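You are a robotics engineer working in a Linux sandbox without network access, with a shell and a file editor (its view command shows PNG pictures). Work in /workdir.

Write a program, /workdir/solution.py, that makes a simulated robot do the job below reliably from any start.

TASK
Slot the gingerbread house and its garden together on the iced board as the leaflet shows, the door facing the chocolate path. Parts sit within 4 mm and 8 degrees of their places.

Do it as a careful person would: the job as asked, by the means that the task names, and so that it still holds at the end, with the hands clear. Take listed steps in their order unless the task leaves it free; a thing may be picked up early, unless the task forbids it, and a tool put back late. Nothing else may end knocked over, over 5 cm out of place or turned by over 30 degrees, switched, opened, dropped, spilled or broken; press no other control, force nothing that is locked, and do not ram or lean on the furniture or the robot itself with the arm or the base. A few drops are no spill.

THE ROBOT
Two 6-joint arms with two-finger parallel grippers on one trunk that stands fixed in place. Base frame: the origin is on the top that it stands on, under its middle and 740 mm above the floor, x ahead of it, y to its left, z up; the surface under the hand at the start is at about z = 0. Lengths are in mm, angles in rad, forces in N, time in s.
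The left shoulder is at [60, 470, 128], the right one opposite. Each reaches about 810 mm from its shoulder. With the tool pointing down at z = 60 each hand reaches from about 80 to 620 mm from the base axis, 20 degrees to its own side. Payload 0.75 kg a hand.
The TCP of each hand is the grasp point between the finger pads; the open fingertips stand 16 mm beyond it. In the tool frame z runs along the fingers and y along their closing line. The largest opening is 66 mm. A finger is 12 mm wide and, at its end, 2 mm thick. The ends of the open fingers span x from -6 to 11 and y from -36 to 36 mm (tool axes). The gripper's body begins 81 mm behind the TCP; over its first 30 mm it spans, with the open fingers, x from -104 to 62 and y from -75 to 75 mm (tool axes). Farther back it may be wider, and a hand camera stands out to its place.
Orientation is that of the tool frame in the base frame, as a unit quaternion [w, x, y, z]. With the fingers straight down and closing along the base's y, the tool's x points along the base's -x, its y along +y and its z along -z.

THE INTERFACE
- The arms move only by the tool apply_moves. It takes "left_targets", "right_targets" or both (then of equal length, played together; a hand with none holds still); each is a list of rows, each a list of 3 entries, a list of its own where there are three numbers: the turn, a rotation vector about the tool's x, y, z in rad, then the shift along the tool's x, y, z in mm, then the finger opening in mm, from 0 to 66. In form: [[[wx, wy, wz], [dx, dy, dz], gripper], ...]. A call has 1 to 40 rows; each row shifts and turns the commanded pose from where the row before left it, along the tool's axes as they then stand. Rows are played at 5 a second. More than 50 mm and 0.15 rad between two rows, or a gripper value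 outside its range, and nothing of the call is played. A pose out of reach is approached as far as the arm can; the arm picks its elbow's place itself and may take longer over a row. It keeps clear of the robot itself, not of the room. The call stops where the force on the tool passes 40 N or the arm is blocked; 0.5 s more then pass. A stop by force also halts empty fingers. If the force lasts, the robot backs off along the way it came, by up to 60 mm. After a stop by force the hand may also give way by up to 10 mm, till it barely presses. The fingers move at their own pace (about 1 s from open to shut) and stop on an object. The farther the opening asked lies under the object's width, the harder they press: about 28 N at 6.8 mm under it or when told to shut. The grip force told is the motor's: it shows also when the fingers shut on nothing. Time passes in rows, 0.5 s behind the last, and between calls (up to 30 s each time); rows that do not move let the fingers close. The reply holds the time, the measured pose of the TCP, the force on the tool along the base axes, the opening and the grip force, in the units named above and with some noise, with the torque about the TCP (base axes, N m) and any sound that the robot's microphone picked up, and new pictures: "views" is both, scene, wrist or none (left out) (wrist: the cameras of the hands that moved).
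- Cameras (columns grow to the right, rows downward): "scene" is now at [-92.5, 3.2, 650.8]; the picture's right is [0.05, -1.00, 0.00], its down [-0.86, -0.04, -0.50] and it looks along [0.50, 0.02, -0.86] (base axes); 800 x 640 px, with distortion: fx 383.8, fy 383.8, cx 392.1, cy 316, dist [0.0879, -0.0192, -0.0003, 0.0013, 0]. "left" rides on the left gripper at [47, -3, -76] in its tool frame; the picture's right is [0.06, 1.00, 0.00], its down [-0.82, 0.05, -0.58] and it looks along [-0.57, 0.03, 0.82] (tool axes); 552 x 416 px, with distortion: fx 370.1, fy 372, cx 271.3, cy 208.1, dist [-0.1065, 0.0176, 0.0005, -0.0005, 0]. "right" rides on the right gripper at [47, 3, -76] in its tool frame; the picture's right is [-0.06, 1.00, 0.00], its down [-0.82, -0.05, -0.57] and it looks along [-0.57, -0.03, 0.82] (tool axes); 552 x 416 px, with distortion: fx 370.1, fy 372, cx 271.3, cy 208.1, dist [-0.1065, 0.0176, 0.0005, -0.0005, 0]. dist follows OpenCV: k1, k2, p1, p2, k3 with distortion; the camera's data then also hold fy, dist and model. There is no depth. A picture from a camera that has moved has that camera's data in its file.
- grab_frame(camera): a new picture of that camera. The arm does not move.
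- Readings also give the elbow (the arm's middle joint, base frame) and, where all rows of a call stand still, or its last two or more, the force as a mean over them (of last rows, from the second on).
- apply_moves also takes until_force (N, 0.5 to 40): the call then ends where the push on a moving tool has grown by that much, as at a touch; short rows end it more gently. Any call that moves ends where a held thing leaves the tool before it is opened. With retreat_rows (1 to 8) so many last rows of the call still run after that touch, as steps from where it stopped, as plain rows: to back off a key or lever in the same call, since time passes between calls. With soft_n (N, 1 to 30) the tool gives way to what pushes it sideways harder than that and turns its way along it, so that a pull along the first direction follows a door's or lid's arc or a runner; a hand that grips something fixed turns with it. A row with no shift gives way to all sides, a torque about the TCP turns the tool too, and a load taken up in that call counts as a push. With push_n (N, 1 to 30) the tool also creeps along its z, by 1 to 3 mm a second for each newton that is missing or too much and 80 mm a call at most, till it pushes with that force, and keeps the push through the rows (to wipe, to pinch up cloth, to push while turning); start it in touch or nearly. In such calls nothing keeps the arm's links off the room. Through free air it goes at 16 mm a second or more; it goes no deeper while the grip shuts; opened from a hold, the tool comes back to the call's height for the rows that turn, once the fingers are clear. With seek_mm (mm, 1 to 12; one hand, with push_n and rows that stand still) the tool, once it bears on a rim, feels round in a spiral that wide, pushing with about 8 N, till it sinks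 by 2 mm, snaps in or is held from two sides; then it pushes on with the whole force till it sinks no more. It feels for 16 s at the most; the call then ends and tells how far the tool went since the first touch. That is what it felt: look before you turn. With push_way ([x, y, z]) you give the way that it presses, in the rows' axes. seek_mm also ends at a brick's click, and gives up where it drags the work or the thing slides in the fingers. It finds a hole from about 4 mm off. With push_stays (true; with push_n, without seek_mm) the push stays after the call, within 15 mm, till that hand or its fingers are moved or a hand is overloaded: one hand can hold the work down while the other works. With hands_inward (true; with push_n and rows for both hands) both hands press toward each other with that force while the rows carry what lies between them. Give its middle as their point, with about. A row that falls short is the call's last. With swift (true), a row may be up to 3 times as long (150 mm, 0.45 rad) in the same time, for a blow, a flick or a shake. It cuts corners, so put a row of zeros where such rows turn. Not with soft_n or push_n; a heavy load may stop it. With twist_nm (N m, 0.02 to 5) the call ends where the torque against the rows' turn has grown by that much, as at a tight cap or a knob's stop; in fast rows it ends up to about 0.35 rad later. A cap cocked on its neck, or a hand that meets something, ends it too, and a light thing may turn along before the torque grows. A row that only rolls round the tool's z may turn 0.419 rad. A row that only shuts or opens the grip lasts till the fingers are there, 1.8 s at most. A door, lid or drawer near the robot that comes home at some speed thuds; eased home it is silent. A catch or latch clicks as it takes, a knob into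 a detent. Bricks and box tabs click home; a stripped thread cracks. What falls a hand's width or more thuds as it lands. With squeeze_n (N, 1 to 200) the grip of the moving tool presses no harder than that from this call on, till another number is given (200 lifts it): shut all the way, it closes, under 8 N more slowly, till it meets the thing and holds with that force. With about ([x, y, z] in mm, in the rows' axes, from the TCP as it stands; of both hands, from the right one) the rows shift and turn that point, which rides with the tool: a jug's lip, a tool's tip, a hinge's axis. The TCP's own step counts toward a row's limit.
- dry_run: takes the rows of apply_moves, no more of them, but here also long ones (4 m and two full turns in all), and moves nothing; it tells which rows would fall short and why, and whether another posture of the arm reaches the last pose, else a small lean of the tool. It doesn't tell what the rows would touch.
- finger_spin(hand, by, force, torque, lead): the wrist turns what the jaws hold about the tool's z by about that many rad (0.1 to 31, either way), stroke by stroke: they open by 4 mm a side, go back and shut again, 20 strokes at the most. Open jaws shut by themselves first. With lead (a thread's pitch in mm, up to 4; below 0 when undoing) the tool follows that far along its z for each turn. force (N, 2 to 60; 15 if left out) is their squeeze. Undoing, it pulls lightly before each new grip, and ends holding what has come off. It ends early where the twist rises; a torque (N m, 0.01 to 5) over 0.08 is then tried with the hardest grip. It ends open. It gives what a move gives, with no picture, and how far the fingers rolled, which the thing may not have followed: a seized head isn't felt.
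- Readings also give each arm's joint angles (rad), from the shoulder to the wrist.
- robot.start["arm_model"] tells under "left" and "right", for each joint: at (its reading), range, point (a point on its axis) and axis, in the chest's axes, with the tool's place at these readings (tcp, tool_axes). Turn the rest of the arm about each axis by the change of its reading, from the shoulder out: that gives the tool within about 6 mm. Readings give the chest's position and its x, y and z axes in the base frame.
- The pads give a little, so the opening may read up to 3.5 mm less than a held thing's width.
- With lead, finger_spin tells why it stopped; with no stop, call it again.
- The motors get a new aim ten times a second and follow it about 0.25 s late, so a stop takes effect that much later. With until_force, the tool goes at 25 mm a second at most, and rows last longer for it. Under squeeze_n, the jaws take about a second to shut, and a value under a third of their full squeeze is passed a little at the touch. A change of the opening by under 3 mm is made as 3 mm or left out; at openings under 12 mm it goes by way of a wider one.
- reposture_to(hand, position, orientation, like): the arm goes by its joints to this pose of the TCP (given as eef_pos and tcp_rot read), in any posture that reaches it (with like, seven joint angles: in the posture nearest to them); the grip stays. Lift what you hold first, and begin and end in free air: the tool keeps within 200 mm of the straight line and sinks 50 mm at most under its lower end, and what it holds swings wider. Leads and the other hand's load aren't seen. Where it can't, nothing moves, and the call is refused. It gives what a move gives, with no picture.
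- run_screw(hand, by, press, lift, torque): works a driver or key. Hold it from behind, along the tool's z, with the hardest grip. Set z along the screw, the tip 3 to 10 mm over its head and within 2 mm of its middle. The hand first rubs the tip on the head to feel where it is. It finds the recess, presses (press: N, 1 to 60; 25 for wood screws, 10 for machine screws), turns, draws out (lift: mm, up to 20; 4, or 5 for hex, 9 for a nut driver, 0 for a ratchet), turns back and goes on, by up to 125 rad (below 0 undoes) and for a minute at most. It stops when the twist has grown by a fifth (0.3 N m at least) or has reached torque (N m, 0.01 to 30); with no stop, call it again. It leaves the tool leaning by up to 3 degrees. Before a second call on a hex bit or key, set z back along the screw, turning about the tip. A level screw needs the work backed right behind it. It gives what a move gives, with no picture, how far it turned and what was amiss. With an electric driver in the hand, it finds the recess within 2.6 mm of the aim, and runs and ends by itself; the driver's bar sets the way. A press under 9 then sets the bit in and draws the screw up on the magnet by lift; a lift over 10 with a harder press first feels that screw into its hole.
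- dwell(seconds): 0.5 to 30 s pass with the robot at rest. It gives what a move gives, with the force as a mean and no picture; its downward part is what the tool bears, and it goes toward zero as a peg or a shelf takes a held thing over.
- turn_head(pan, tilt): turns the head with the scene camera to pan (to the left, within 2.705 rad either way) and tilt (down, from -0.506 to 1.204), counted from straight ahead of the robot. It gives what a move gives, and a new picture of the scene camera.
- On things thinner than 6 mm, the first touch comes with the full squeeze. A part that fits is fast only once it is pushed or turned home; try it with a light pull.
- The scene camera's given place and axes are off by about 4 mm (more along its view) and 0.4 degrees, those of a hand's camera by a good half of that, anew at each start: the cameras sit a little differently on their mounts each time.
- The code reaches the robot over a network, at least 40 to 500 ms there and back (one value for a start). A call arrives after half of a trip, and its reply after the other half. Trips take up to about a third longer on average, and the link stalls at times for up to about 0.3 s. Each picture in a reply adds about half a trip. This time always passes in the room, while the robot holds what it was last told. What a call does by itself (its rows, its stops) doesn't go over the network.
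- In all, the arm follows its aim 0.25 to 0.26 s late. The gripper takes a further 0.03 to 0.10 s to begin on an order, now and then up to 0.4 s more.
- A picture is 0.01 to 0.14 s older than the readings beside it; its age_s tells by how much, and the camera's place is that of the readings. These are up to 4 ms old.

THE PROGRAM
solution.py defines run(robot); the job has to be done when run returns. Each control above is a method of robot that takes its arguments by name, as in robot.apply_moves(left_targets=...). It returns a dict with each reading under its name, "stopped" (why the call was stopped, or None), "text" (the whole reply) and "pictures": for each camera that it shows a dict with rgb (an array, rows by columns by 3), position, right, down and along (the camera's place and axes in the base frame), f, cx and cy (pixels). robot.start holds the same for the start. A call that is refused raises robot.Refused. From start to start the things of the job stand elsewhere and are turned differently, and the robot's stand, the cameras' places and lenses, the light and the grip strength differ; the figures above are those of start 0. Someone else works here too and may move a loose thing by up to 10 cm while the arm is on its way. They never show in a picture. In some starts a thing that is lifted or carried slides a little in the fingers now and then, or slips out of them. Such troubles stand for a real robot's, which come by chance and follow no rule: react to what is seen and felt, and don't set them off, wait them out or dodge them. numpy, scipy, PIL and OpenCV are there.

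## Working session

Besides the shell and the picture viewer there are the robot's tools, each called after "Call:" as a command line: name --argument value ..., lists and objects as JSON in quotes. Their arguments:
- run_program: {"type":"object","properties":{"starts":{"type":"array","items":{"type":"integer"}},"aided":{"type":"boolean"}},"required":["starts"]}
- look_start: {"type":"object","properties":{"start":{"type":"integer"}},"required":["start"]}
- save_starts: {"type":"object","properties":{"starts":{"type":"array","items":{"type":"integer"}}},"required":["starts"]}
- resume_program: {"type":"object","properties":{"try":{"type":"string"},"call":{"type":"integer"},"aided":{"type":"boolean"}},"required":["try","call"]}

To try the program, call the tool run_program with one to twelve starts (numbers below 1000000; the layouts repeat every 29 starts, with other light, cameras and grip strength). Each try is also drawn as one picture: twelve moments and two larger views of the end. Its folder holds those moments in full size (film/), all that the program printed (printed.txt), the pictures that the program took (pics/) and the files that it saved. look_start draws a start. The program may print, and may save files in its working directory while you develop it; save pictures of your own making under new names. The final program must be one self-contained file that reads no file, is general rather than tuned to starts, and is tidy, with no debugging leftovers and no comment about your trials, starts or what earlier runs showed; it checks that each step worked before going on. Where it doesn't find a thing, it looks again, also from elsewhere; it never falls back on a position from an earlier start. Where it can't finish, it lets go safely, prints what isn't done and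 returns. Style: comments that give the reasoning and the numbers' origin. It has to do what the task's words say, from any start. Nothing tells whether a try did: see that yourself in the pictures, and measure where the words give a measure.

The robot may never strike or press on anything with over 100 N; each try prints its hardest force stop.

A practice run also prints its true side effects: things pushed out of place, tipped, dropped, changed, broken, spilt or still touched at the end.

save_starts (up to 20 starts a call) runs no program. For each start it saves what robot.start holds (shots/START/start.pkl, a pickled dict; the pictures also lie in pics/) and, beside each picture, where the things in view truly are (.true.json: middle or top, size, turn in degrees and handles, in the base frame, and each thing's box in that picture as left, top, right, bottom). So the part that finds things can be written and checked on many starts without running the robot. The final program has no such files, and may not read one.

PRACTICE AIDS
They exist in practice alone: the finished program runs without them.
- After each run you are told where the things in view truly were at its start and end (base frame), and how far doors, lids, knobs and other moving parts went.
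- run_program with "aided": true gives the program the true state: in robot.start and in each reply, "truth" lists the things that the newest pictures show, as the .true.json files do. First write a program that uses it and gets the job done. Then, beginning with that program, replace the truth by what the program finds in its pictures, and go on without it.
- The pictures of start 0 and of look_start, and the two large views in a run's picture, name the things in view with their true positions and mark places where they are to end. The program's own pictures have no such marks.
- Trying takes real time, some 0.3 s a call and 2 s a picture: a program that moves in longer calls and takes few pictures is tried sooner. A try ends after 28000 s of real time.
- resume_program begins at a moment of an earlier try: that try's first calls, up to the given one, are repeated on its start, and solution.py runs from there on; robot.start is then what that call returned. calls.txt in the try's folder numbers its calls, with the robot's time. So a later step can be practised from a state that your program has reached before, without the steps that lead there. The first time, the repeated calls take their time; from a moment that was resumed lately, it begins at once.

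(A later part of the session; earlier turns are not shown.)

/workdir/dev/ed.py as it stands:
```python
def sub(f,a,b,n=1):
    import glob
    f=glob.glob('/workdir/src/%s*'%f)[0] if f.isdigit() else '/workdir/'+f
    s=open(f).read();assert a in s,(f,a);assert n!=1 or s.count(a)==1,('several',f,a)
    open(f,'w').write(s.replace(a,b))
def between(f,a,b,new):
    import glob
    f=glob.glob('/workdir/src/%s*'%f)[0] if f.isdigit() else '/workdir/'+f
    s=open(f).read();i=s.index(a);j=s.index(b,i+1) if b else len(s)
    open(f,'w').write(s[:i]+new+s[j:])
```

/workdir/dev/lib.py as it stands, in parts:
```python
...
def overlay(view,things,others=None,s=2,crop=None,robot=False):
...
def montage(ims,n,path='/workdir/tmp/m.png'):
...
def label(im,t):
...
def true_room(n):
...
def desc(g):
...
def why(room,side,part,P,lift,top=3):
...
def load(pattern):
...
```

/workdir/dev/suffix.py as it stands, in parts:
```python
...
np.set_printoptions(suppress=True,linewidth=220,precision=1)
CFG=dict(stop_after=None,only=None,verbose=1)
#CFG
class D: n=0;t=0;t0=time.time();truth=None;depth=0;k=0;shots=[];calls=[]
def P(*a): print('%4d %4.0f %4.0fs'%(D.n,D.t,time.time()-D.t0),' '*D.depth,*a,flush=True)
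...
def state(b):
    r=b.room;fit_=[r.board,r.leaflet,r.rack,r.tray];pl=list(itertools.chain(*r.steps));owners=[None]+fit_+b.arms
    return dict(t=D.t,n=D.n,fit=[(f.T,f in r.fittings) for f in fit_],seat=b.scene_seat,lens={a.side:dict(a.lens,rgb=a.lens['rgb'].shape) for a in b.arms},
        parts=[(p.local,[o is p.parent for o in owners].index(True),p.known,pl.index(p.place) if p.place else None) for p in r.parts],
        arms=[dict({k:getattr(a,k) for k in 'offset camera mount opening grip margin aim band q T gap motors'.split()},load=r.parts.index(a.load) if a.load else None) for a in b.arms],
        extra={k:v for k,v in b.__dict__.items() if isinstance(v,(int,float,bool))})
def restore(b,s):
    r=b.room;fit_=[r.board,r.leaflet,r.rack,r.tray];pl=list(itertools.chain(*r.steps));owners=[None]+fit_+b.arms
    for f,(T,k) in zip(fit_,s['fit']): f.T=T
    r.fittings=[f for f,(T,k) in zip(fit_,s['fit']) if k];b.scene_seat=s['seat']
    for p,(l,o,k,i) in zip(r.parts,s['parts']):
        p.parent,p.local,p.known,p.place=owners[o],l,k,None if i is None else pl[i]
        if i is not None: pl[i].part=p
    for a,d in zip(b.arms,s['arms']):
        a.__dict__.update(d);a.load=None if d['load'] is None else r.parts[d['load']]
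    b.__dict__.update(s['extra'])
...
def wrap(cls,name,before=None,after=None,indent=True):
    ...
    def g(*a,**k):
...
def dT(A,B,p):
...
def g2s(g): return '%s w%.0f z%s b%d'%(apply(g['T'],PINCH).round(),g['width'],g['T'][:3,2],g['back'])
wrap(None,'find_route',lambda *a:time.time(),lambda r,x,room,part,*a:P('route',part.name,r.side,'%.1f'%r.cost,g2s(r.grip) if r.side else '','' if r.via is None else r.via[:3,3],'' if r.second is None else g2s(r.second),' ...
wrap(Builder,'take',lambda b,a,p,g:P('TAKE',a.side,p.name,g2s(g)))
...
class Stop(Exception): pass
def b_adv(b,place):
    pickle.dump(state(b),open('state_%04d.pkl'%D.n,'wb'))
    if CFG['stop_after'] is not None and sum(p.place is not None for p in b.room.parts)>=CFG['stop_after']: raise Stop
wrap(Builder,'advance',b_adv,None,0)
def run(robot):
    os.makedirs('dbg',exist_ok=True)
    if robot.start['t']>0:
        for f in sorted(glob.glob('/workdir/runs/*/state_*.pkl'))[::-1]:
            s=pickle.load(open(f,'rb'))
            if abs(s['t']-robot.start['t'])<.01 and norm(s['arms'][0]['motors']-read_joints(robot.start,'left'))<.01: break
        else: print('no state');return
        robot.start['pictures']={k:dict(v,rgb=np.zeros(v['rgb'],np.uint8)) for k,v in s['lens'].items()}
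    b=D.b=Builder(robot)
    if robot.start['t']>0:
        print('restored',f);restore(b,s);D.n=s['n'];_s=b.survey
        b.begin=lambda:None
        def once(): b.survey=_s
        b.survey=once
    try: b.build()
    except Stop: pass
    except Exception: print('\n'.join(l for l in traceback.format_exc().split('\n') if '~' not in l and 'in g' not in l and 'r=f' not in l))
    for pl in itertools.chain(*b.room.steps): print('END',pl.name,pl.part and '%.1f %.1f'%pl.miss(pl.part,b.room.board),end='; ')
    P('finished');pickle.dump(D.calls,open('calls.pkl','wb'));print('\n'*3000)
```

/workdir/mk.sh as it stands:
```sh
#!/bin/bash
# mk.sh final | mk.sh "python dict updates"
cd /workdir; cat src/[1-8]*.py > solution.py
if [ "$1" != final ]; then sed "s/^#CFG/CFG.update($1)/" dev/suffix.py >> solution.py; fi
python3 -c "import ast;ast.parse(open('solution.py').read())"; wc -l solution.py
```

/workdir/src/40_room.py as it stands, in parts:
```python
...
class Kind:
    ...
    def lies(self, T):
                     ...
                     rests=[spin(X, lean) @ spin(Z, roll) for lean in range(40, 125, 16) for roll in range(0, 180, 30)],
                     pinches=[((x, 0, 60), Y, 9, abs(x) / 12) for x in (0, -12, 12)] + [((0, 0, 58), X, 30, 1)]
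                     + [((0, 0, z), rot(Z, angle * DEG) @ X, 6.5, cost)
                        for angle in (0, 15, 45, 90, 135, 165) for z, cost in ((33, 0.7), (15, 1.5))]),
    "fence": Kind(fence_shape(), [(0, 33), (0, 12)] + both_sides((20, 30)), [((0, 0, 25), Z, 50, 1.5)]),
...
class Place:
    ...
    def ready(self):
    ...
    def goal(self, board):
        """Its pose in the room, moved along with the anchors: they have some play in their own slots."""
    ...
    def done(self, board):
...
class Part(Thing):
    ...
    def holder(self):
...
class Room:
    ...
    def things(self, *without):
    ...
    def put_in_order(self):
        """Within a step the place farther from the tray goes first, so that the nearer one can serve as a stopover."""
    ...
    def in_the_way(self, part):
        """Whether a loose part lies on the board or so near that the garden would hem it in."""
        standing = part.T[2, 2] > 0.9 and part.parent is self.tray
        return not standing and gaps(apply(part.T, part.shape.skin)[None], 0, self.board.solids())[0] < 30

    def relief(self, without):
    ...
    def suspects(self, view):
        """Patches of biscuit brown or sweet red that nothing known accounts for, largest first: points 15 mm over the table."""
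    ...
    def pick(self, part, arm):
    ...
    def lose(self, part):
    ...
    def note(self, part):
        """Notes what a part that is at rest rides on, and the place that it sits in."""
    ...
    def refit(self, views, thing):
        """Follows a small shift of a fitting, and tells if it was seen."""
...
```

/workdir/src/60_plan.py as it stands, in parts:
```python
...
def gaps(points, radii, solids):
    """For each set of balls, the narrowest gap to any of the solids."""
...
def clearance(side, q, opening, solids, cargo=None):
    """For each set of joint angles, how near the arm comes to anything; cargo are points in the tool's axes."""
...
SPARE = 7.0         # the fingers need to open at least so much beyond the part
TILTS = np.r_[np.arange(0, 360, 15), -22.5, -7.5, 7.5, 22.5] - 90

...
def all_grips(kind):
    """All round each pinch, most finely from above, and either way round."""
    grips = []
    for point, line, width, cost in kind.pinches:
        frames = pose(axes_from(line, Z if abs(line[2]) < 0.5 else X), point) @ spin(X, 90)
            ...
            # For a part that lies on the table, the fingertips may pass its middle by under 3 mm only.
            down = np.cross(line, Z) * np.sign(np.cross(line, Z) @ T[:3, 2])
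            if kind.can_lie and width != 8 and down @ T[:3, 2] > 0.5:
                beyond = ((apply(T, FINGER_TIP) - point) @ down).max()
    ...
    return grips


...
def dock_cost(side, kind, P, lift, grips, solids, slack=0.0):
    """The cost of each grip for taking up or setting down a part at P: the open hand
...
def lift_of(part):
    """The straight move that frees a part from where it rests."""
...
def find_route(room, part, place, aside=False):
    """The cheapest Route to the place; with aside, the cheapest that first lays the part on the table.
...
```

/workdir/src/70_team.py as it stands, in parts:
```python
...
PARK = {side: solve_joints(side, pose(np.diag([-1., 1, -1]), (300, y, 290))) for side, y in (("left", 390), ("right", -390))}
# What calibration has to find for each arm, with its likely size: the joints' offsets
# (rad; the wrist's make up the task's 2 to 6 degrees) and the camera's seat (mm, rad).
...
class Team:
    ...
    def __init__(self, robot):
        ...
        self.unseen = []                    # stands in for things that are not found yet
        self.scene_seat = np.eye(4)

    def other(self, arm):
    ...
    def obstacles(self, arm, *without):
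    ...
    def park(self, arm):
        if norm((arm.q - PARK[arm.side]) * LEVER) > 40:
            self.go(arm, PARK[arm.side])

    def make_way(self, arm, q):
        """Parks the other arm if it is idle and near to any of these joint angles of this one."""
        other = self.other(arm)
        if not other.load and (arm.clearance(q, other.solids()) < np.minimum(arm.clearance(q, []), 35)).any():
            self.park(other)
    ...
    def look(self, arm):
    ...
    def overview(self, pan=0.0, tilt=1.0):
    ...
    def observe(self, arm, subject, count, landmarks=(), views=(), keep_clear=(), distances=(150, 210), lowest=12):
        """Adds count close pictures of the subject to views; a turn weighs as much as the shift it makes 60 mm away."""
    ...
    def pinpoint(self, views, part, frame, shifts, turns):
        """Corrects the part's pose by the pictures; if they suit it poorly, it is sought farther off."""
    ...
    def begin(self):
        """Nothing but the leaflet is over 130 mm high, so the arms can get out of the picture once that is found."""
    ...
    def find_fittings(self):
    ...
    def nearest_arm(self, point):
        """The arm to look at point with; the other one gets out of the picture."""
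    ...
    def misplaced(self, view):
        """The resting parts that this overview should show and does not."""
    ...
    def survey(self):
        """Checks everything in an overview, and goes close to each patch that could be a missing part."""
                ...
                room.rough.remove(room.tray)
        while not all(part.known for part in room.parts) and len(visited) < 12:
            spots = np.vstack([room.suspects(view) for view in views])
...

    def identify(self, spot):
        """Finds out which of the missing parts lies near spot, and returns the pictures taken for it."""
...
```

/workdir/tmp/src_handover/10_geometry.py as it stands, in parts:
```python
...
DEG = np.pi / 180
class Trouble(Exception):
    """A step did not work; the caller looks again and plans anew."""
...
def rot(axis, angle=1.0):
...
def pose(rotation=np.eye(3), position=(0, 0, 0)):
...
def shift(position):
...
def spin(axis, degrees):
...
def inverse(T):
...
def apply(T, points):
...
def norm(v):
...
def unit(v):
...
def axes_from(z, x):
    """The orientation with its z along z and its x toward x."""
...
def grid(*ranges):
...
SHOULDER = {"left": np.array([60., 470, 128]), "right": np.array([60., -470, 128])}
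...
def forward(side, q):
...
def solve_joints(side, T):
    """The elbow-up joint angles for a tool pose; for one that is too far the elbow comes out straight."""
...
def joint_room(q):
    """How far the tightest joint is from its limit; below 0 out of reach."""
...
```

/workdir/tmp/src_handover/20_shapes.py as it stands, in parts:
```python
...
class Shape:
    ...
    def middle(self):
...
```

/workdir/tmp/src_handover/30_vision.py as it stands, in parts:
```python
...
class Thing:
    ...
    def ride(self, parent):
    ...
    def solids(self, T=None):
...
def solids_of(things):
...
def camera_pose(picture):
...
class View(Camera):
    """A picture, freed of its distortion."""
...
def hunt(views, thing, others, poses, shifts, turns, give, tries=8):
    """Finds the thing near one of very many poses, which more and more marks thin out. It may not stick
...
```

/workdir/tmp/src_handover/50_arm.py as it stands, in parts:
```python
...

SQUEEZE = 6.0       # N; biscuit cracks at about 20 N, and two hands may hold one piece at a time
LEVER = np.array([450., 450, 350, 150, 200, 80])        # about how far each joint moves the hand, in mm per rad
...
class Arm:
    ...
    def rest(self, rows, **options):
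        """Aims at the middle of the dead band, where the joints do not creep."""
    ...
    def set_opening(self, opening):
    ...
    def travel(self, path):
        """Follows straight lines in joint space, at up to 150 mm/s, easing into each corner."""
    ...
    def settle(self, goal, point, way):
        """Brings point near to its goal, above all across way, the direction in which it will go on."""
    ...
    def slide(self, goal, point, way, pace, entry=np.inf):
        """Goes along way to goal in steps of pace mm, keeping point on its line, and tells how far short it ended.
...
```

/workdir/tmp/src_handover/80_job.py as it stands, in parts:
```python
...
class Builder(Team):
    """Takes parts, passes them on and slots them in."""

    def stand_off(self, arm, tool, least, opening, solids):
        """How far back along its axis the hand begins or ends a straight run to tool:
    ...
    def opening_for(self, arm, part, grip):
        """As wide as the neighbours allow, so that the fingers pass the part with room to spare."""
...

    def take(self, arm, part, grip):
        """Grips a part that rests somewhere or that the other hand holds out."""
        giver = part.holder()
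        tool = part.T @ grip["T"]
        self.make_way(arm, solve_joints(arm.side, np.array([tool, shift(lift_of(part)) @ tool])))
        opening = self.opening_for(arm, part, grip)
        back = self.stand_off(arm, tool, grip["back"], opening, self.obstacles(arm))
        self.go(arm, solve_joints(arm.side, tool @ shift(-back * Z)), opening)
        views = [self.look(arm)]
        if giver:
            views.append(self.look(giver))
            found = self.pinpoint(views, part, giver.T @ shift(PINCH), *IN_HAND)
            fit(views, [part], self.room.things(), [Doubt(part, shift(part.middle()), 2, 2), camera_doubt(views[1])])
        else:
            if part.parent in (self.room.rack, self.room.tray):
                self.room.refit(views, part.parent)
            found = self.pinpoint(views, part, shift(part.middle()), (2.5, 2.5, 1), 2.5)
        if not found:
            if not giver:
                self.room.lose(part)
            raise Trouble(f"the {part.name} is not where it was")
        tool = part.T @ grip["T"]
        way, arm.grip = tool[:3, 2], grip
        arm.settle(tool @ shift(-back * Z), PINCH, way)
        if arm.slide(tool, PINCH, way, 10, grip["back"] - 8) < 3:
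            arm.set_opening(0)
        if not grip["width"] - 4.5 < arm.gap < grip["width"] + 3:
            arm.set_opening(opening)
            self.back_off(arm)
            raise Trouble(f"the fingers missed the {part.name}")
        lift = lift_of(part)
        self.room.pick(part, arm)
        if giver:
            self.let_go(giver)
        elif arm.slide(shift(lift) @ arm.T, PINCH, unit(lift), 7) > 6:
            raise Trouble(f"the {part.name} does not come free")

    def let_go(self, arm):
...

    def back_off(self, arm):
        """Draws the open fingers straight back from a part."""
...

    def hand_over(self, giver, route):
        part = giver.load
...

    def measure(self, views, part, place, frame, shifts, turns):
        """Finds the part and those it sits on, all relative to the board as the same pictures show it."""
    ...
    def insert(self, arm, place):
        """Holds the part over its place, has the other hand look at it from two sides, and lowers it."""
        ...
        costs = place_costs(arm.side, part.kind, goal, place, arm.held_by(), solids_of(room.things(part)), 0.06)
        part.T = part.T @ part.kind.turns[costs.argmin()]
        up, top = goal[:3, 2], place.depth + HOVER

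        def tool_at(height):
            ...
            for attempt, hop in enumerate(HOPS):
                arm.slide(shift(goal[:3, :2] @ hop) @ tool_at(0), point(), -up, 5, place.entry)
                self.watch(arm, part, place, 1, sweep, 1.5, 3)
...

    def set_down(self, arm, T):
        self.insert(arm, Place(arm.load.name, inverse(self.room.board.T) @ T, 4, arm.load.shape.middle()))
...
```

```bash
cd /workdir && sort -n tmp/f1a.txt | tail -3 | sed 's/wal:L[12] //g;s/win:L[12] //;s/doo:L[12] //'; cat > tmp/a.py <<'E'
from lib import *
for n in (7,9,11,27):
    room=true_room(n);room.put_in_order()
    for p in room.parts[10:]: room.note(p)
    for p in room.parts[13:]:
        if not room.in_the_way(p): continue
        print(n,'foot',apply(p.T,0*X),'disc',apply(p.T,58*Z),'normal',p.T[:3,1],'board gap',gaps(apply(p.T,p.shape.skin)[None],0,room.board.solids()),gaps(apply(p.T,p.shape.skin)[None],0,room.tray.solids()))
        p.ride(None);T0=room.tray.T
        for d in (0,10,20,30,40):
            room.tray.T=T0@shift(d*X);g=all_grips(p.kind)
            c=dock_cost('right',p.kind,p.T,28*Z,g,solids_of(room.things(p)))+g['cost']
            print('   ',d,np.isfinite(c).sum(),c.min().round(1),desc(g[c.argmin()]))
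room=true_room(15);room.put_in_order()
for place in room.places[:7]:
    p=[p for p in room.parts if p.name==place.name and not p.place][0];p.T=room.board.T@place.T;room.note(p)
place=room.places[7];p=room.parts[6]
for side in SHOULDER: why(room,side,p,place.goal(room.board),30*Z,4)
E
./py tmp/a.py; cat > tmp/b.py <<'E'
from lib import *
ims=[]
for n in (7,9,11,27):
    st=pickle.load(open(f'/workdir/shots/{n}/start.pkl','rb'));pic=st['pictures']['scene'];v=View(pic,camera_pose(pic),[])
    ims.append(label(overlay(v,[],s=4,crop=(np.array([320,-150,10.]),640,640)),str(n)))
montage(ims,4)
E
./py tmp/b.py
```

```text
22 roo:R4 roo:R2 chi:R1 tre:L1 tre:L6sR1 man:L1 sno:L2 lol:R9sL2 lol:R16tR9sR2 fen:L4 fen:R1 61s
24 [lol:R12t] roo:R7tL2 roo:R2 chi:R2 tre:L1 tre:L6sR1 man:L1 sno:L1 lol:R2 lol:L10sR2 fen:R6sL2 fen:R2 43s
26 roo:R4 roo:R2 chi:R1 tre:L1 tre:L6sR1 man:L1 sno:L2 lol:R2 lol:R13tR5 fen:R6sL2 fen:R1 40s
7 foot [ 299.23 -152.31    3.41] disc [ 249.61 -124.8    15.47] normal [ 0.18 -0.1   0.98] board gap [-12.83] [-7.91]
    0 0 inf [ 0.  0. 60.] w9 z[-0.  0. -1.] x[-1.  0.  0.] b30 c0.3
    10 0 inf [ 0.  0. 60.] w9 z[-0.  0. -1.] x[-1.  0.  0.] b30 c0.3
    20 0 inf [ 0.  0. 60.] w9 z[-0.  0. -1.] x[-1.  0.  0.] b30 c0.3
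    30 7 3.8 [ 2.  6. 15.] w6 z[-0.2 -0.8 -0.5] x[-0.1 -0.5  0.9] b24 c2.2
    40 7 3.6 [ 1.  5. 15.] w6 z[-0.2 -0.9 -0.3] x[-0.1 -0.2  1. ] b18 c2.2
9 foot [ 288.91 -141.06    5.  ] disc [ 344.67 -125.07    5.  ] normal [-0. -0.  1.] board gap [-0.35] [-4.18]
    0 0 inf [ 0.  0. 60.] w9 z[-0.  0. -1.] x[-1.  0.  0.] b30 c0.3
    10 4 3.9 [ 0.  5. 33.] w6 z[-0.  -1.   0.3] x[-0.  -0.3 -1. ] b18 c1.4
    20 32 2.6 [ 0.  5. 33.] w6 z[-0.  -1.   0.3] x[0.  0.3 1. ] b18 c1.4
    30 36 2.6 [ 0.  5. 33.] w6 z[-0.  -1.   0.3] x[0.  0.3 1. ] b18 c1.4
    40 39 2.6 [ 0.  5. 33.] w6 z[-0.  -1.   0.3] x[0.  0.3 1. ] b18 c1.4
11 foot [ 248.91 -143.06    5.  ] disc [ 304.67 -127.07    5.  ] normal [-0. -0.  1.] board gap [5.59] [-6.18]
    0 0 inf [ 0.  0. 60.] w9 z[-0.  0. -1.] x[-1.  0.  0.] b30 c0.3
    10 2 3.7 [ 0.  5. 33.] w6 z[-0.  -1.  -0.3] x[ 0.   0.3 -1. ] b18 c1.4
    20 26 2.6 [ 0.  5. 33.] w6 z[-0.  -1.   0.3] x[-0.  -0.3 -1. ] b18 c1.4
    30 35 2.6 [ 0.  5. 33.] w6 z[-0.  -1.   0.3] x[-0.  -0.3 -1. ] b18 c1.4
    40 37 2.6 [ 0.  5. 33.] w6 z[-0.  -1.   0.3] x[-0.  -0.3 -1. ] b18 c1.4
27 foot [ 358.91 -142.67    5.  ] disc [ 303.44 -125.71    5.  ] normal [ 0. -0.  1.] board gap [21.83] [-5.78]
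    0 0 inf [ 0.  0. 60.] w9 z[-0.  0. -1.] x[-1.  0.  0.] b30 c0.3
    10 13 3.1 [-1.  5. 33.] w6 z[ 0.2 -0.9  0.3] x[ 0.1 -0.2 -1. ] b18 c1.4
    20 40 2.5 [ 0.  4. 33.] w6 z[-0. -1.  0.] x[-0. -0. -1.] b18 c1.4
    30 48 2.5 [ 0.  4. 33.] w6 z[-0. -1.  0.] x[-0. -0. -1.] b18 c1.4
    40 54 2.5 [ 0.  4. 33.] w6 z[-0. -1.  0.] x[-0. -0. -1.] b18 c1.4
      left [ 0.  0. 54.] w8 z[-0.3  0.  -1. ] x[ 1.  -0.  -0.3] b60 c0.6 gaps [-5.5 -1.4  1. ] window gable room [0.19 0.15 0.15] [-1.   0.9  0.5  0.2  1.6 -0.9]
      left [ 0.  0. 76.] w8 z[-0.3  0.  -1. ] x[ 1.  -0.  -0.3] b42 c0.4 gaps [1.  5.1 9.8] chimney room [ 0.18  0.04 -0.06] [-1.   1.   0.3  0.2  1.7 -0.9]
      left [ 0.  0. 76.] w8 z[-0.4  0.  -0.9] x[ 0.9 -0.  -0.4] b36 c0.4 gaps [-10.  -10.8  -5.2] chimney room [0.29 0.34 0.29] [-1.   0.8  0.7  0.3  1.4 -1. ]
      left [ 0.  0. 32.] w8 z[-0.3  0.  -1. ] x[ 1.  -0.  -0.3] b78 c0.8 gaps [-11.7  -7.4  -0.7] window gable room [0.19 0.22 0.19] [-1.   0.9  0.7  0.2  1.4 -1. ]
      right [ 0.  0. 76.] w8 z[-0.3  0.  -1. ] x[ 1.  -0.  -0.3] b42 c0.4 gaps [1.  5.1 9.8] chimney room [0.25 0.22 0.18] [ 1.   0.9  0.5 -0.2  1.6  1. ]
      right [ 0.  0. 54.] w8 z[-0.3  0.  -1. ] x[ 1.  -0.  -0.3] b60 c0.6 gaps [-5.5 -1.4  1. ] window gable room [0.25 0.28 0.25] [ 1.   0.8  0.7 -0.2  1.5  1. ]
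      right [ 0.  0. 76.] w8 z[-0.4  0.  -0.9] x[ 0.9 -0.  -0.4] b36 c0.4 gaps [-10.  -10.8  -5.2] chimney room [0.33 0.37 0.34] [ 1.   0.8  0.9 -0.3  1.3  1.1]
      right [ 0.  0. 32.] w8 z[-0.3  0.  -1. ] x[ 1.  -0.  -0.3] b78 c0.8 gaps [-11.7  -7.4  -0.7] window gable room [0.24 0.31 0.25] [ 1.   0.9  0.8 -0.2  1.3  1. ]
```

View /workdir/tmp/m.png

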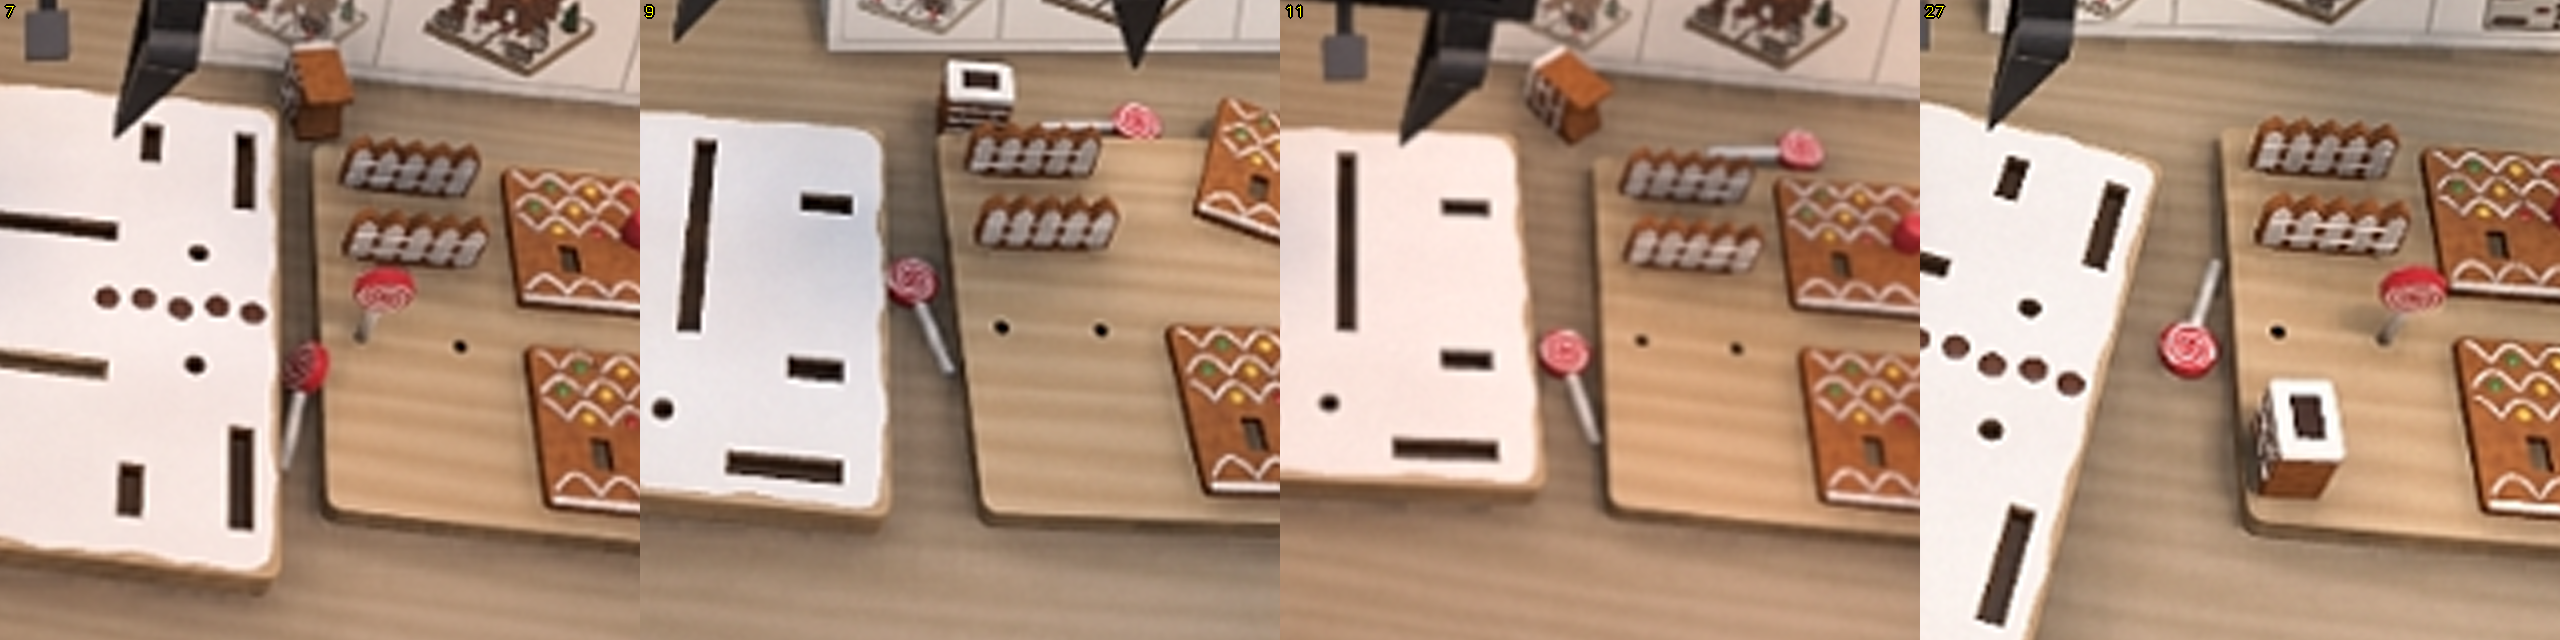

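```bash
cd /workdir && cat > tmp/e.py <<'E'
from ed import *
sub('60','-22.5, -7.5, 7.5, 22.5]','-22.5, -11, -6, 6, 11, 22.5]')
sub('40','''for x in (0, -12, 12)] + [((0, 0, 58), X, 30, 1)]
''','''for x in (0, -12, 12)]
                     + [((0, 0, 58), rot(Y, angle * DEG) @ X, 30, 0.7 + abs(angle) / 60) for angle in (-45, -22, 0, 22, 45)]
''')
sub('60','''            down = np.cross(line, Z) * np.sign(np.cross(line, Z) @ T[:3, 2])
''','''            down = unit(np.cross(line, Z)) * np.sign(np.cross(line, Z) @ T[:3, 2])
''')
sub('80','Takes parts, passes them on and slots them in.','Takes parts and slots them in.')
between('80','    def take(','    def back_off(','''    def take(self, arm, part, grip):
        """Looks at a resting part from close by, grips it and lifts it."""
        room, tool = self.room, part.T @ grip["T"]
        self.make_way(arm, solve_joints(arm.side, np.array([tool, shift(lift_of(part)) @ tool])))
        opening = self.opening_for(arm, part, grip)
        back = self.stand_off(arm, tool, grip["back"], opening, self.obstacles(arm))
        self.go(arm, solve_joints(arm.side, tool @ shift(-back * Z)), opening)
        views = [self.look(arm)]
        if part.parent in (room.rack, room.tray):
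            room.refit(views, part.parent)
        if not self.pinpoint(views, part, shift(part.middle()), (2.5, 2.5, 1), 2.5):
            room.lose(part)
            raise Trouble(f"the {part.name} is not where it was")
        # Beside a flat part the fingertips go right down to the ground.
        tool = shift(-1.5 * part.kind.lies(part.T) * Z) @ part.T @ grip["T"]
        way, lift, arm.grip = tool[:3, 2], lift_of(part), grip
        arm.settle(tool @ shift(-back * Z), PINCH, way)
        if arm.slide(tool, PINCH, way, 10, grip["back"] - 8) < 4:
            arm.set_opening(0)
        if not grip["width"] - 4.5 < arm.gap < grip["width"] + 3:
            arm.set_opening(opening)
            self.back_off(arm)
            raise Trouble(f"the fingers missed the {part.name}")
        room.pick(part, arm)
        if arm.slide(shift(lift) @ arm.T, PINCH, unit(lift), 7) > 6:
            self.let_go(arm)
            raise Trouble(f"the {part.name} does not come free")

    def let_go(self, arm):
        part, arm.load = arm.load, None
        self.room.note(part)
        grip = arm.grip.copy()
        grip["T"] = inverse(part.T) @ arm.T
        arm.set_opening(self.opening_for(arm, part, grip))
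        self.back_off(arm)

''')
between('80','    def hand_over(','    def measure(','')
sub('80','''        part.T = part.T @ part.kind.turns[costs.argmin()]
        up, top = goal[:3, 2], place.depth + HOVER
''','''        if np.isinf(costs).all():
            raise Trouble(f"the {part.name} cannot be put there by this grip")
        part.T = part.T @ part.kind.turns[costs.argmin()]
        up, top = place.up(goal), place.depth + HOVER
''')
sub('80','shift(goal[:3, :2] @ hop)','shift(goal[:3, :2] @ hop * (not place.flat))')
between('80','    def set_down(',None,'''    def find_in_hand(self, arm):
        """Seeks the held part however it may have swung about the pinch, and tells if it was seen."""
        part, pinch = arm.load, arm.T @ shift(PINCH)
        views = self.observe(self.other(arm), Part(part.name, part.T), 2, views=[self.look(arm)], distances=(200, 260))
        moves = shift(grid(np.arange(-12, 13, 4), [0], np.arange(-12, 25, 4)))[:, None] @ spin(Y, np.arange(0, 360, 6))
        rolls = spin(Z, np.arange(0, 180, 30) if part.name == "lollipop" else [0])
        poses = ((pinch @ moves @ inverse(pinch) @ part.T).reshape(-1, 1, 4, 4) @ rolls).reshape(-1, 4, 4)
        before = part.T
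        seen = hunt(views, part, self.room.things(part), poses, 2.5, 5, np.inf) > 0.5
        part.T = part.T if seen else before
        return seen

    def lay_down(self, arm):
        """Lowers whatever the hand holds till it touches open table, and lets go."""
        solids = self.obstacles(arm)
        spots = grid(np.arange(110, 540, 25), np.arange(-360, 361, 30), [30])
        free = gaps(spots[:, None], 50, solids + FURNITURE[1:] + SHOULDER_ZONES)
        tools = pose(rot(Z, np.arange(4) * np.pi / 2) @ np.diag([-1., 1, -1]), spots[:, None] + 110 * Z)
        high, low = (solve_joints(arm.side, shift(-down * Z) @ tools).reshape(-1, 6) for down in (0, 120))
        cost = norm((high - arm.q) * LEVER) / 50 - np.repeat(free, 4)
        best = np.argmin(np.where(np.minimum(joint_room(high), joint_room(low)) > 0.05, cost, np.inf))
        self.go(arm, high[best])
        arm.slide(forward(arm.side, low[best]), PINCH, -Z, 5)
        self.room.lose(arm.load)
        arm.load = arm.grip = None
        arm.set_opening(66)
        arm.travel([arm.q, high[best]])

    def shove_tray(self, part):
        """Frees a part that is wedged beside the tray: the shut fingertips push the tray 30 mm away from it.
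        That is done once each way at most, so the tray stays within the 50 mm that the task allows."""
        tray, box = self.room.tray, self.room.tray.shape.solids[0][0]
        beside = (apply(inverse(tray.T), part.middle()) - box.middle)[:2]
        axis = np.argmax(np.abs(beside) - box.half[:2])
        if axis in self.shoved or not -10 < abs(beside[axis]) - box.half[axis] < 40:
            return False
        arm, way, along = self.arms[1], -np.sign(beside[axis]) * tray.T[:3, axis], tray.T[:3, 1 - axis]
        # The tips go 7 mm below the tray's top, 8 mm from its edge; the nearer its middle, the less it turns.
        offset, lean, roll = grid(np.arange(-90, 91, 10), [0, 10, 20], [0, 180]).T
        edge = apply(tray.T, box.middle) - (box.half[axis] + 8) * way + 2 * Z
        frames = pose(axes_from(-Z - np.outer(np.tan(lean * DEG), way), along), edge + np.outer(offset, along))
        tools = frames @ spin(Z, roll) @ shift(-FINGER_TIP.mean(0))
        starts, solids = tools @ shift(-50 * Z), solids_of(self.room.things())
        q = solve_joints(arm.side, np.array([starts, tools, shift(34 * way) @ tools]))
        gap = np.minimum(clearance(arm.side, q[0], 0, solids), clearance(arm.side, q[1], 0, solids))
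        merit = np.where((joint_room(q) > 0.05).all(0) & (gap > 0), np.minimum(gap, 4) - np.abs(offset) / 40, -np.inf)
        if np.isinf(merit).all():
            return False
        best = merit.argmax()
        self.go(arm, q[0, best], 0)
        down = tools[best, :3, 2]
        arm.settle(starts[best], PINCH, down)
        if arm.slide(tools[best], PINCH, down, 8, 18) < 3:
            self.shoved.add(axis)
            pushed = 30 - arm.slide(shift(34 * way) @ arm.T, PINCH, way, 6)
            part.ride(None)
            tray.T = shift(pushed * way) @ tray.T
            arm.slide(shift(-4 * way) @ arm.T, PINCH, -way, 4)
        arm.slide(arm.T @ shift(-60 * Z), PINCH, -down, 10)
        self.room.lose(part)
        return True

    def carry(self, place, parts, aside=False):
        """Takes the handiest of these parts one leg along its route to the place."""
        held = [arm.load for arm in self.arms if arm.load]
        routes = [(find_route(self.room, part, place, aside), part) for part in held or parts]
        route, part = min(routes, key=lambda option: option[0].cost, default=(NO_ROUTE, None))
        if route is NO_ROUTE:
            if held:
                self.lay_down(part.holder())
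            elif not any(self.shove_tray(part) for part in parts if part.kind.lies(part.T)):
                raise Trouble(f"no {place.name} can be brought to its place")
            return self.survey()
        arm = self.arms[route.side == "right"]
        if not held:
            self.take(arm, part, route.grip)
        self.insert(arm, route.target)

    def recover(self):
        """Gets the hands out of wherever they stopped and looks at everything anew."""
        for arm in self.arms:
            if arm.load:
                arm.rest(5)
                if arm.gap < arm.grip["width"] / 2:
                    self.room.lose(arm.load)
                    arm.load = None
            if arm.grip is not None and not arm.load:
                arm.set_opening(min(max(arm.opening, arm.grip["width"] + SPARE), 66))
                self.back_off(arm)
        self.find_fittings()
        for arm in self.arms:
            if arm.load and not self.find_in_hand(arm):
                self.lay_down(arm)
        self.survey()

    def persist(self, finished, step):
        """Repeats a step till its aim is reached or it has gone wrong four times, and ends with empty hands."""
        troubles, upset = 0, False
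        for _ in range(12):
            try:
                if upset or self.misplaced(self.overview()):
                    self.recover()
                upset = False
                if troubles >= 4:
                    for arm in self.arms:
                        if arm.load:
                            self.lay_down(arm)
                    return
                if not finished():
                    step()
                if finished():
                    return
            except Trouble as trouble:
                print(f"Trying again: {trouble}.")
                troubles, upset = troubles + 1, True

    def clear_board(self):
        """Lollipops that have fallen on or beside the board are laid aside while a hand can still get at them."""
        room = self.room
        place = next(place for place in room.places if place.name == "lollipop")

        def strays():
            return [part for part in room.parts if part.name == place.name and part.known and room.in_the_way(part)]

        for count in reversed(range(len(strays()))):
            self.persist(lambda: len(strays()) <= count, lambda: self.carry(place, strays(), aside=True))

    def fill(self, place):
        room = self.room
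        earlier = room.places[:room.places.index(place)]

        def spares():
            return [part for part in room.parts if part.name == place.name and part.known and part.place not in earlier]

        self.persist(lambda: place.done(room.board) or not place.ready(),
                     lambda: self.carry(place, [place.part] if place.part else spares()))

    def build(self):
        """Goes through the leaflet, and again for what could not be done or has come undone."""
        room = self.room
        self.begin()
        self.survey()
        room.put_in_order()
        self.clear_board()
        for _ in range(3):
            for place in room.places:
                if not place.done(room.board):
                    self.fill(place)
            self.recover()
            if all(place.done(room.board) for place in room.places):
                return


def run(robot):
    Builder(robot).build()
''')
sub('70','''        self.scene_seat = np.eye(4)
''','''        self.scene_seat, self.shoved = np.eye(4), set()
''')
sub('70','''        if norm((arm.q - PARK[arm.side]) * LEVER) > 40:''','''        if norm((arm.q - PARK[arm.side]) * LEVER) > 40 and not arm.load:''')
sub('70','''        if not other.load and (arm.clearance''','''        if (arm.clearance''')
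sub('40','''        standing = part.T[2, 2] > 0.9 and part.parent is self.tray
        return not standing and gaps(apply(part.T, part.shape.skin)[None], 0, self.board.solids())[0] < 30
''','''        near = gaps(apply(part.T, part.shape.skin)[None], 0, self.board.solids())[0] < 30
        return bool(part.holder()) or near and part.kind.lies(part.T)
''')
between('70','''        while not all(part.known''','    def identify(','''        lookouts = list(LOOKOUTS)
        while not all(part.known for part in room.parts) and len(visited) < 12:
            spots = np.vstack([room.suspects(view) for view in views])
            spots = spots[norm(spots[:, None] - visited).min(1) > 25]
            if len(spots):
                visited.append(spots[0])
                views += self.identify(spots[0])
            elif lookouts:
                spot = lookouts.pop(0)
                views += self.observe(self.nearest_arm(spot), Part("roof panel", shift(spot)), 1, distances=(260, 330), lowest=60)
            else:
                break
        self.unseen = []

''')
sub('70','''# What calibration has to find''','''# Where the hands look for a part that the head does not see: behind and beside the board and the stands.
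LOOKOUTS = np.array([(450, -200, 0), (300, -160, 0), (400, -380, 0), (470, 30, 0), (380, 220, 0), (430, 400, 0)])
# What calibration has to find''')
sub('50',"biscuit cracks at about 20 N, and two hands may hold one piece at a time","biscuit cracks at about 20 N, and the fingers' first touch peaks at some 15")
# dev suffix
sub('dev/suffix.py',"'' if r.via is None else r.via[:3,3],'' if r.second is None else g2s(r.second),","'' if r.target in (None,a[0]) else ('via',r.target.flat,(room.board.T@r.target.T)[:3,3]),")
sub('dev/suffix.py',"def b_adv(b,place):\n","def b_adv(b,*a,**k):\n")
sub('dev/suffix.py',"wrap(Builder,'advance',b_adv,None,0)","""wrap(Builder,'carry',b_adv,None,0)
wrap(Builder,'lay_down',lambda b,a:P('LAY DOWN',a.side))
wrap(Builder,'shove_tray',lambda b,p:P('SHOVE',p.middle()),lambda r,x,b,p:P('shoved',r,b.room.tray.T[:2,3]))
wrap(Builder,'find_in_hand',lambda b,a:a.load.T,lambda r,x,b,a:P('in hand',r,dT(a.load.T,x,a.T[:3,3])))
_print=print;D.troubles=0
def print(*a,**k):
    _print(*a,**k)
    if a and str(a[0]).startswith('Trying again'):
        D.troubles+=1
        if D.troubles>=CFG['troubles']: raise Stop
""")
sub('dev/suffix.py',"only=None,","troubles=4,skip=(),")
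sub('dev/suffix.py',"        b.survey=once\n","        b.survey=once\n    _f=b.fill;b.fill=lambda p:p.name in CFG['skip'] or _f(p)\n")
sub('dev/suffix.py',"if isinstance(v,(int,float,bool))})","if isinstance(v,(int,float,bool,set))})")
sub('dev/suffix.py',"b.scene_seat=s['seat']","b.scene_seat=s['seat'];r.put_in_order()")
E
./py tmp/e.py; ./mk.sh "verbose=0,skip=('wall','door gable','window gable','roof panel','chimney','tree','man','snowman'),stop_after=4"; grep -n "print(" dev/suffix.py | cut -c1-120
```

```text
2262 solution.py
9:def P(*a): print('%4d %4.0f %4.0fs'%(D.n,D.t,time.time()-D.t0),' '*D.depth,*a,flush=True)
113:def print(*a,**k):
114:    _print(*a,**k)
125:        else: print('no state');return
129:        print('restored',f);restore(b,s);D.n=s['n'];_s=b.survey
136:    except Exception: print('\n'.join(l for l in traceback.format_exc().split('\n') if '~' not in l and 'in g' not i
137:    for pl in itertools.chain(*b.room.steps): print('END',pl.name,pl.part and '%.1f %.1f'%pl.miss(pl.part,b.room.boa
138:    P('finished');pickle.dump(D.calls,open('calls.pkl','wb'));print('\n'*3000)
```

Call:
run_program --starts '[0]' --aided true

```text
start 0: the program ran to its end; ended at 967 s after 456 calls; force stops 0; side effects: gb fence broken; picture: runs/031_start0/film.png
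truly, at the start (base frame, mm): iced house board middle [325.0, 35.0, 13.0], turned -90.0 degrees; gingerbread side wall middle [299.0, 388.0, 54.0], turned -80.0 degrees; door gable middle [348.0, 396.0, 67.0], turned -80.0 degrees; gingerbread roof panel middle [265.0, -364.0, 32.0], turned 7.0 degrees; biscuit tree middle [418.0, 286.0, 56.0], turned -80.0 degrees; biscuit fence middle [399.0, -218.0, 33.0], turned -83.0 degrees; lollipop middle [267.0, -155.0, 5.0], turned 137.0 degrees; gingerbread side wall middle [250.0, 379.0, 54.0], turned -80.0 degrees; window gable middle [398.0, 405.0, 67.0], turned -80.0 degrees; gingerbread roof panel middle [384.0, -349.0, 32.0], turned 7.0 degrees; biscuit tree middle [369.0, 278.0, 56.0], turned -80.0 degrees; biscuit fence middle [349.0, -224.0, 33.0], turned -83.0 degrees; lollipop middle [390.0, -118.0, 31.0], turned 138.0 degrees; gingerbread chimney middle [295.0, -227.0, 41.0], turned -94.0 degrees; gingerbread man middle [319.0, 269.0, 54.0], turned -80.0 degrees; biscuit snowman middle [270.0, 261.0, 54.0], turned -80.0 degrees
truly, at the end (base frame, mm): iced house board middle [325.0, 35.0, 13.0], turned -90.0 degrees; gingerbread side wall middle [299.0, 388.0, 54.0], turned -80.0 degrees; door gable middle [348.0, 396.0, 67.0], turned -80.0 degrees; gingerbread roof panel middle [265.0, -364.0, 32.0], turned 7.0 degrees; biscuit tree middle [418.0, 286.0, 56.0], turned -80.0 degrees; biscuit fence middle [-14650.0, 4050.0, -60715.0], turned -83.0 degrees; lollipop middle [249.0, 2.0, 51.0], turned -91.0 degrees; gingerbread side wall middle [250.0, 379.0, 54.0], turned -80.0 degrees; window gable middle [398.0, 405.0, 67.0], turned -80.0 degrees; gingerbread roof panel middle [384.0, -349.0, 32.0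], turned 7.0 degrees; biscuit tree middle [369.0, 278.0, 56.0], turned -80.0 degrees; biscuit fence middle [225.0, 133.0, 39.0], turned -90.0 degrees; lollipop middle [250.0, 71.0, 51.0], turned -89.0 degrees; gingerbread chimney middle [295.0, -227.0, 41.0], turned -94.0 degrees; gingerbread man middle [319.0, 269.0, 54.0], turned -80.0 degrees; biscuit snowman middle [270.0, 261.0, 54.0], turned -80.0 degrees
```

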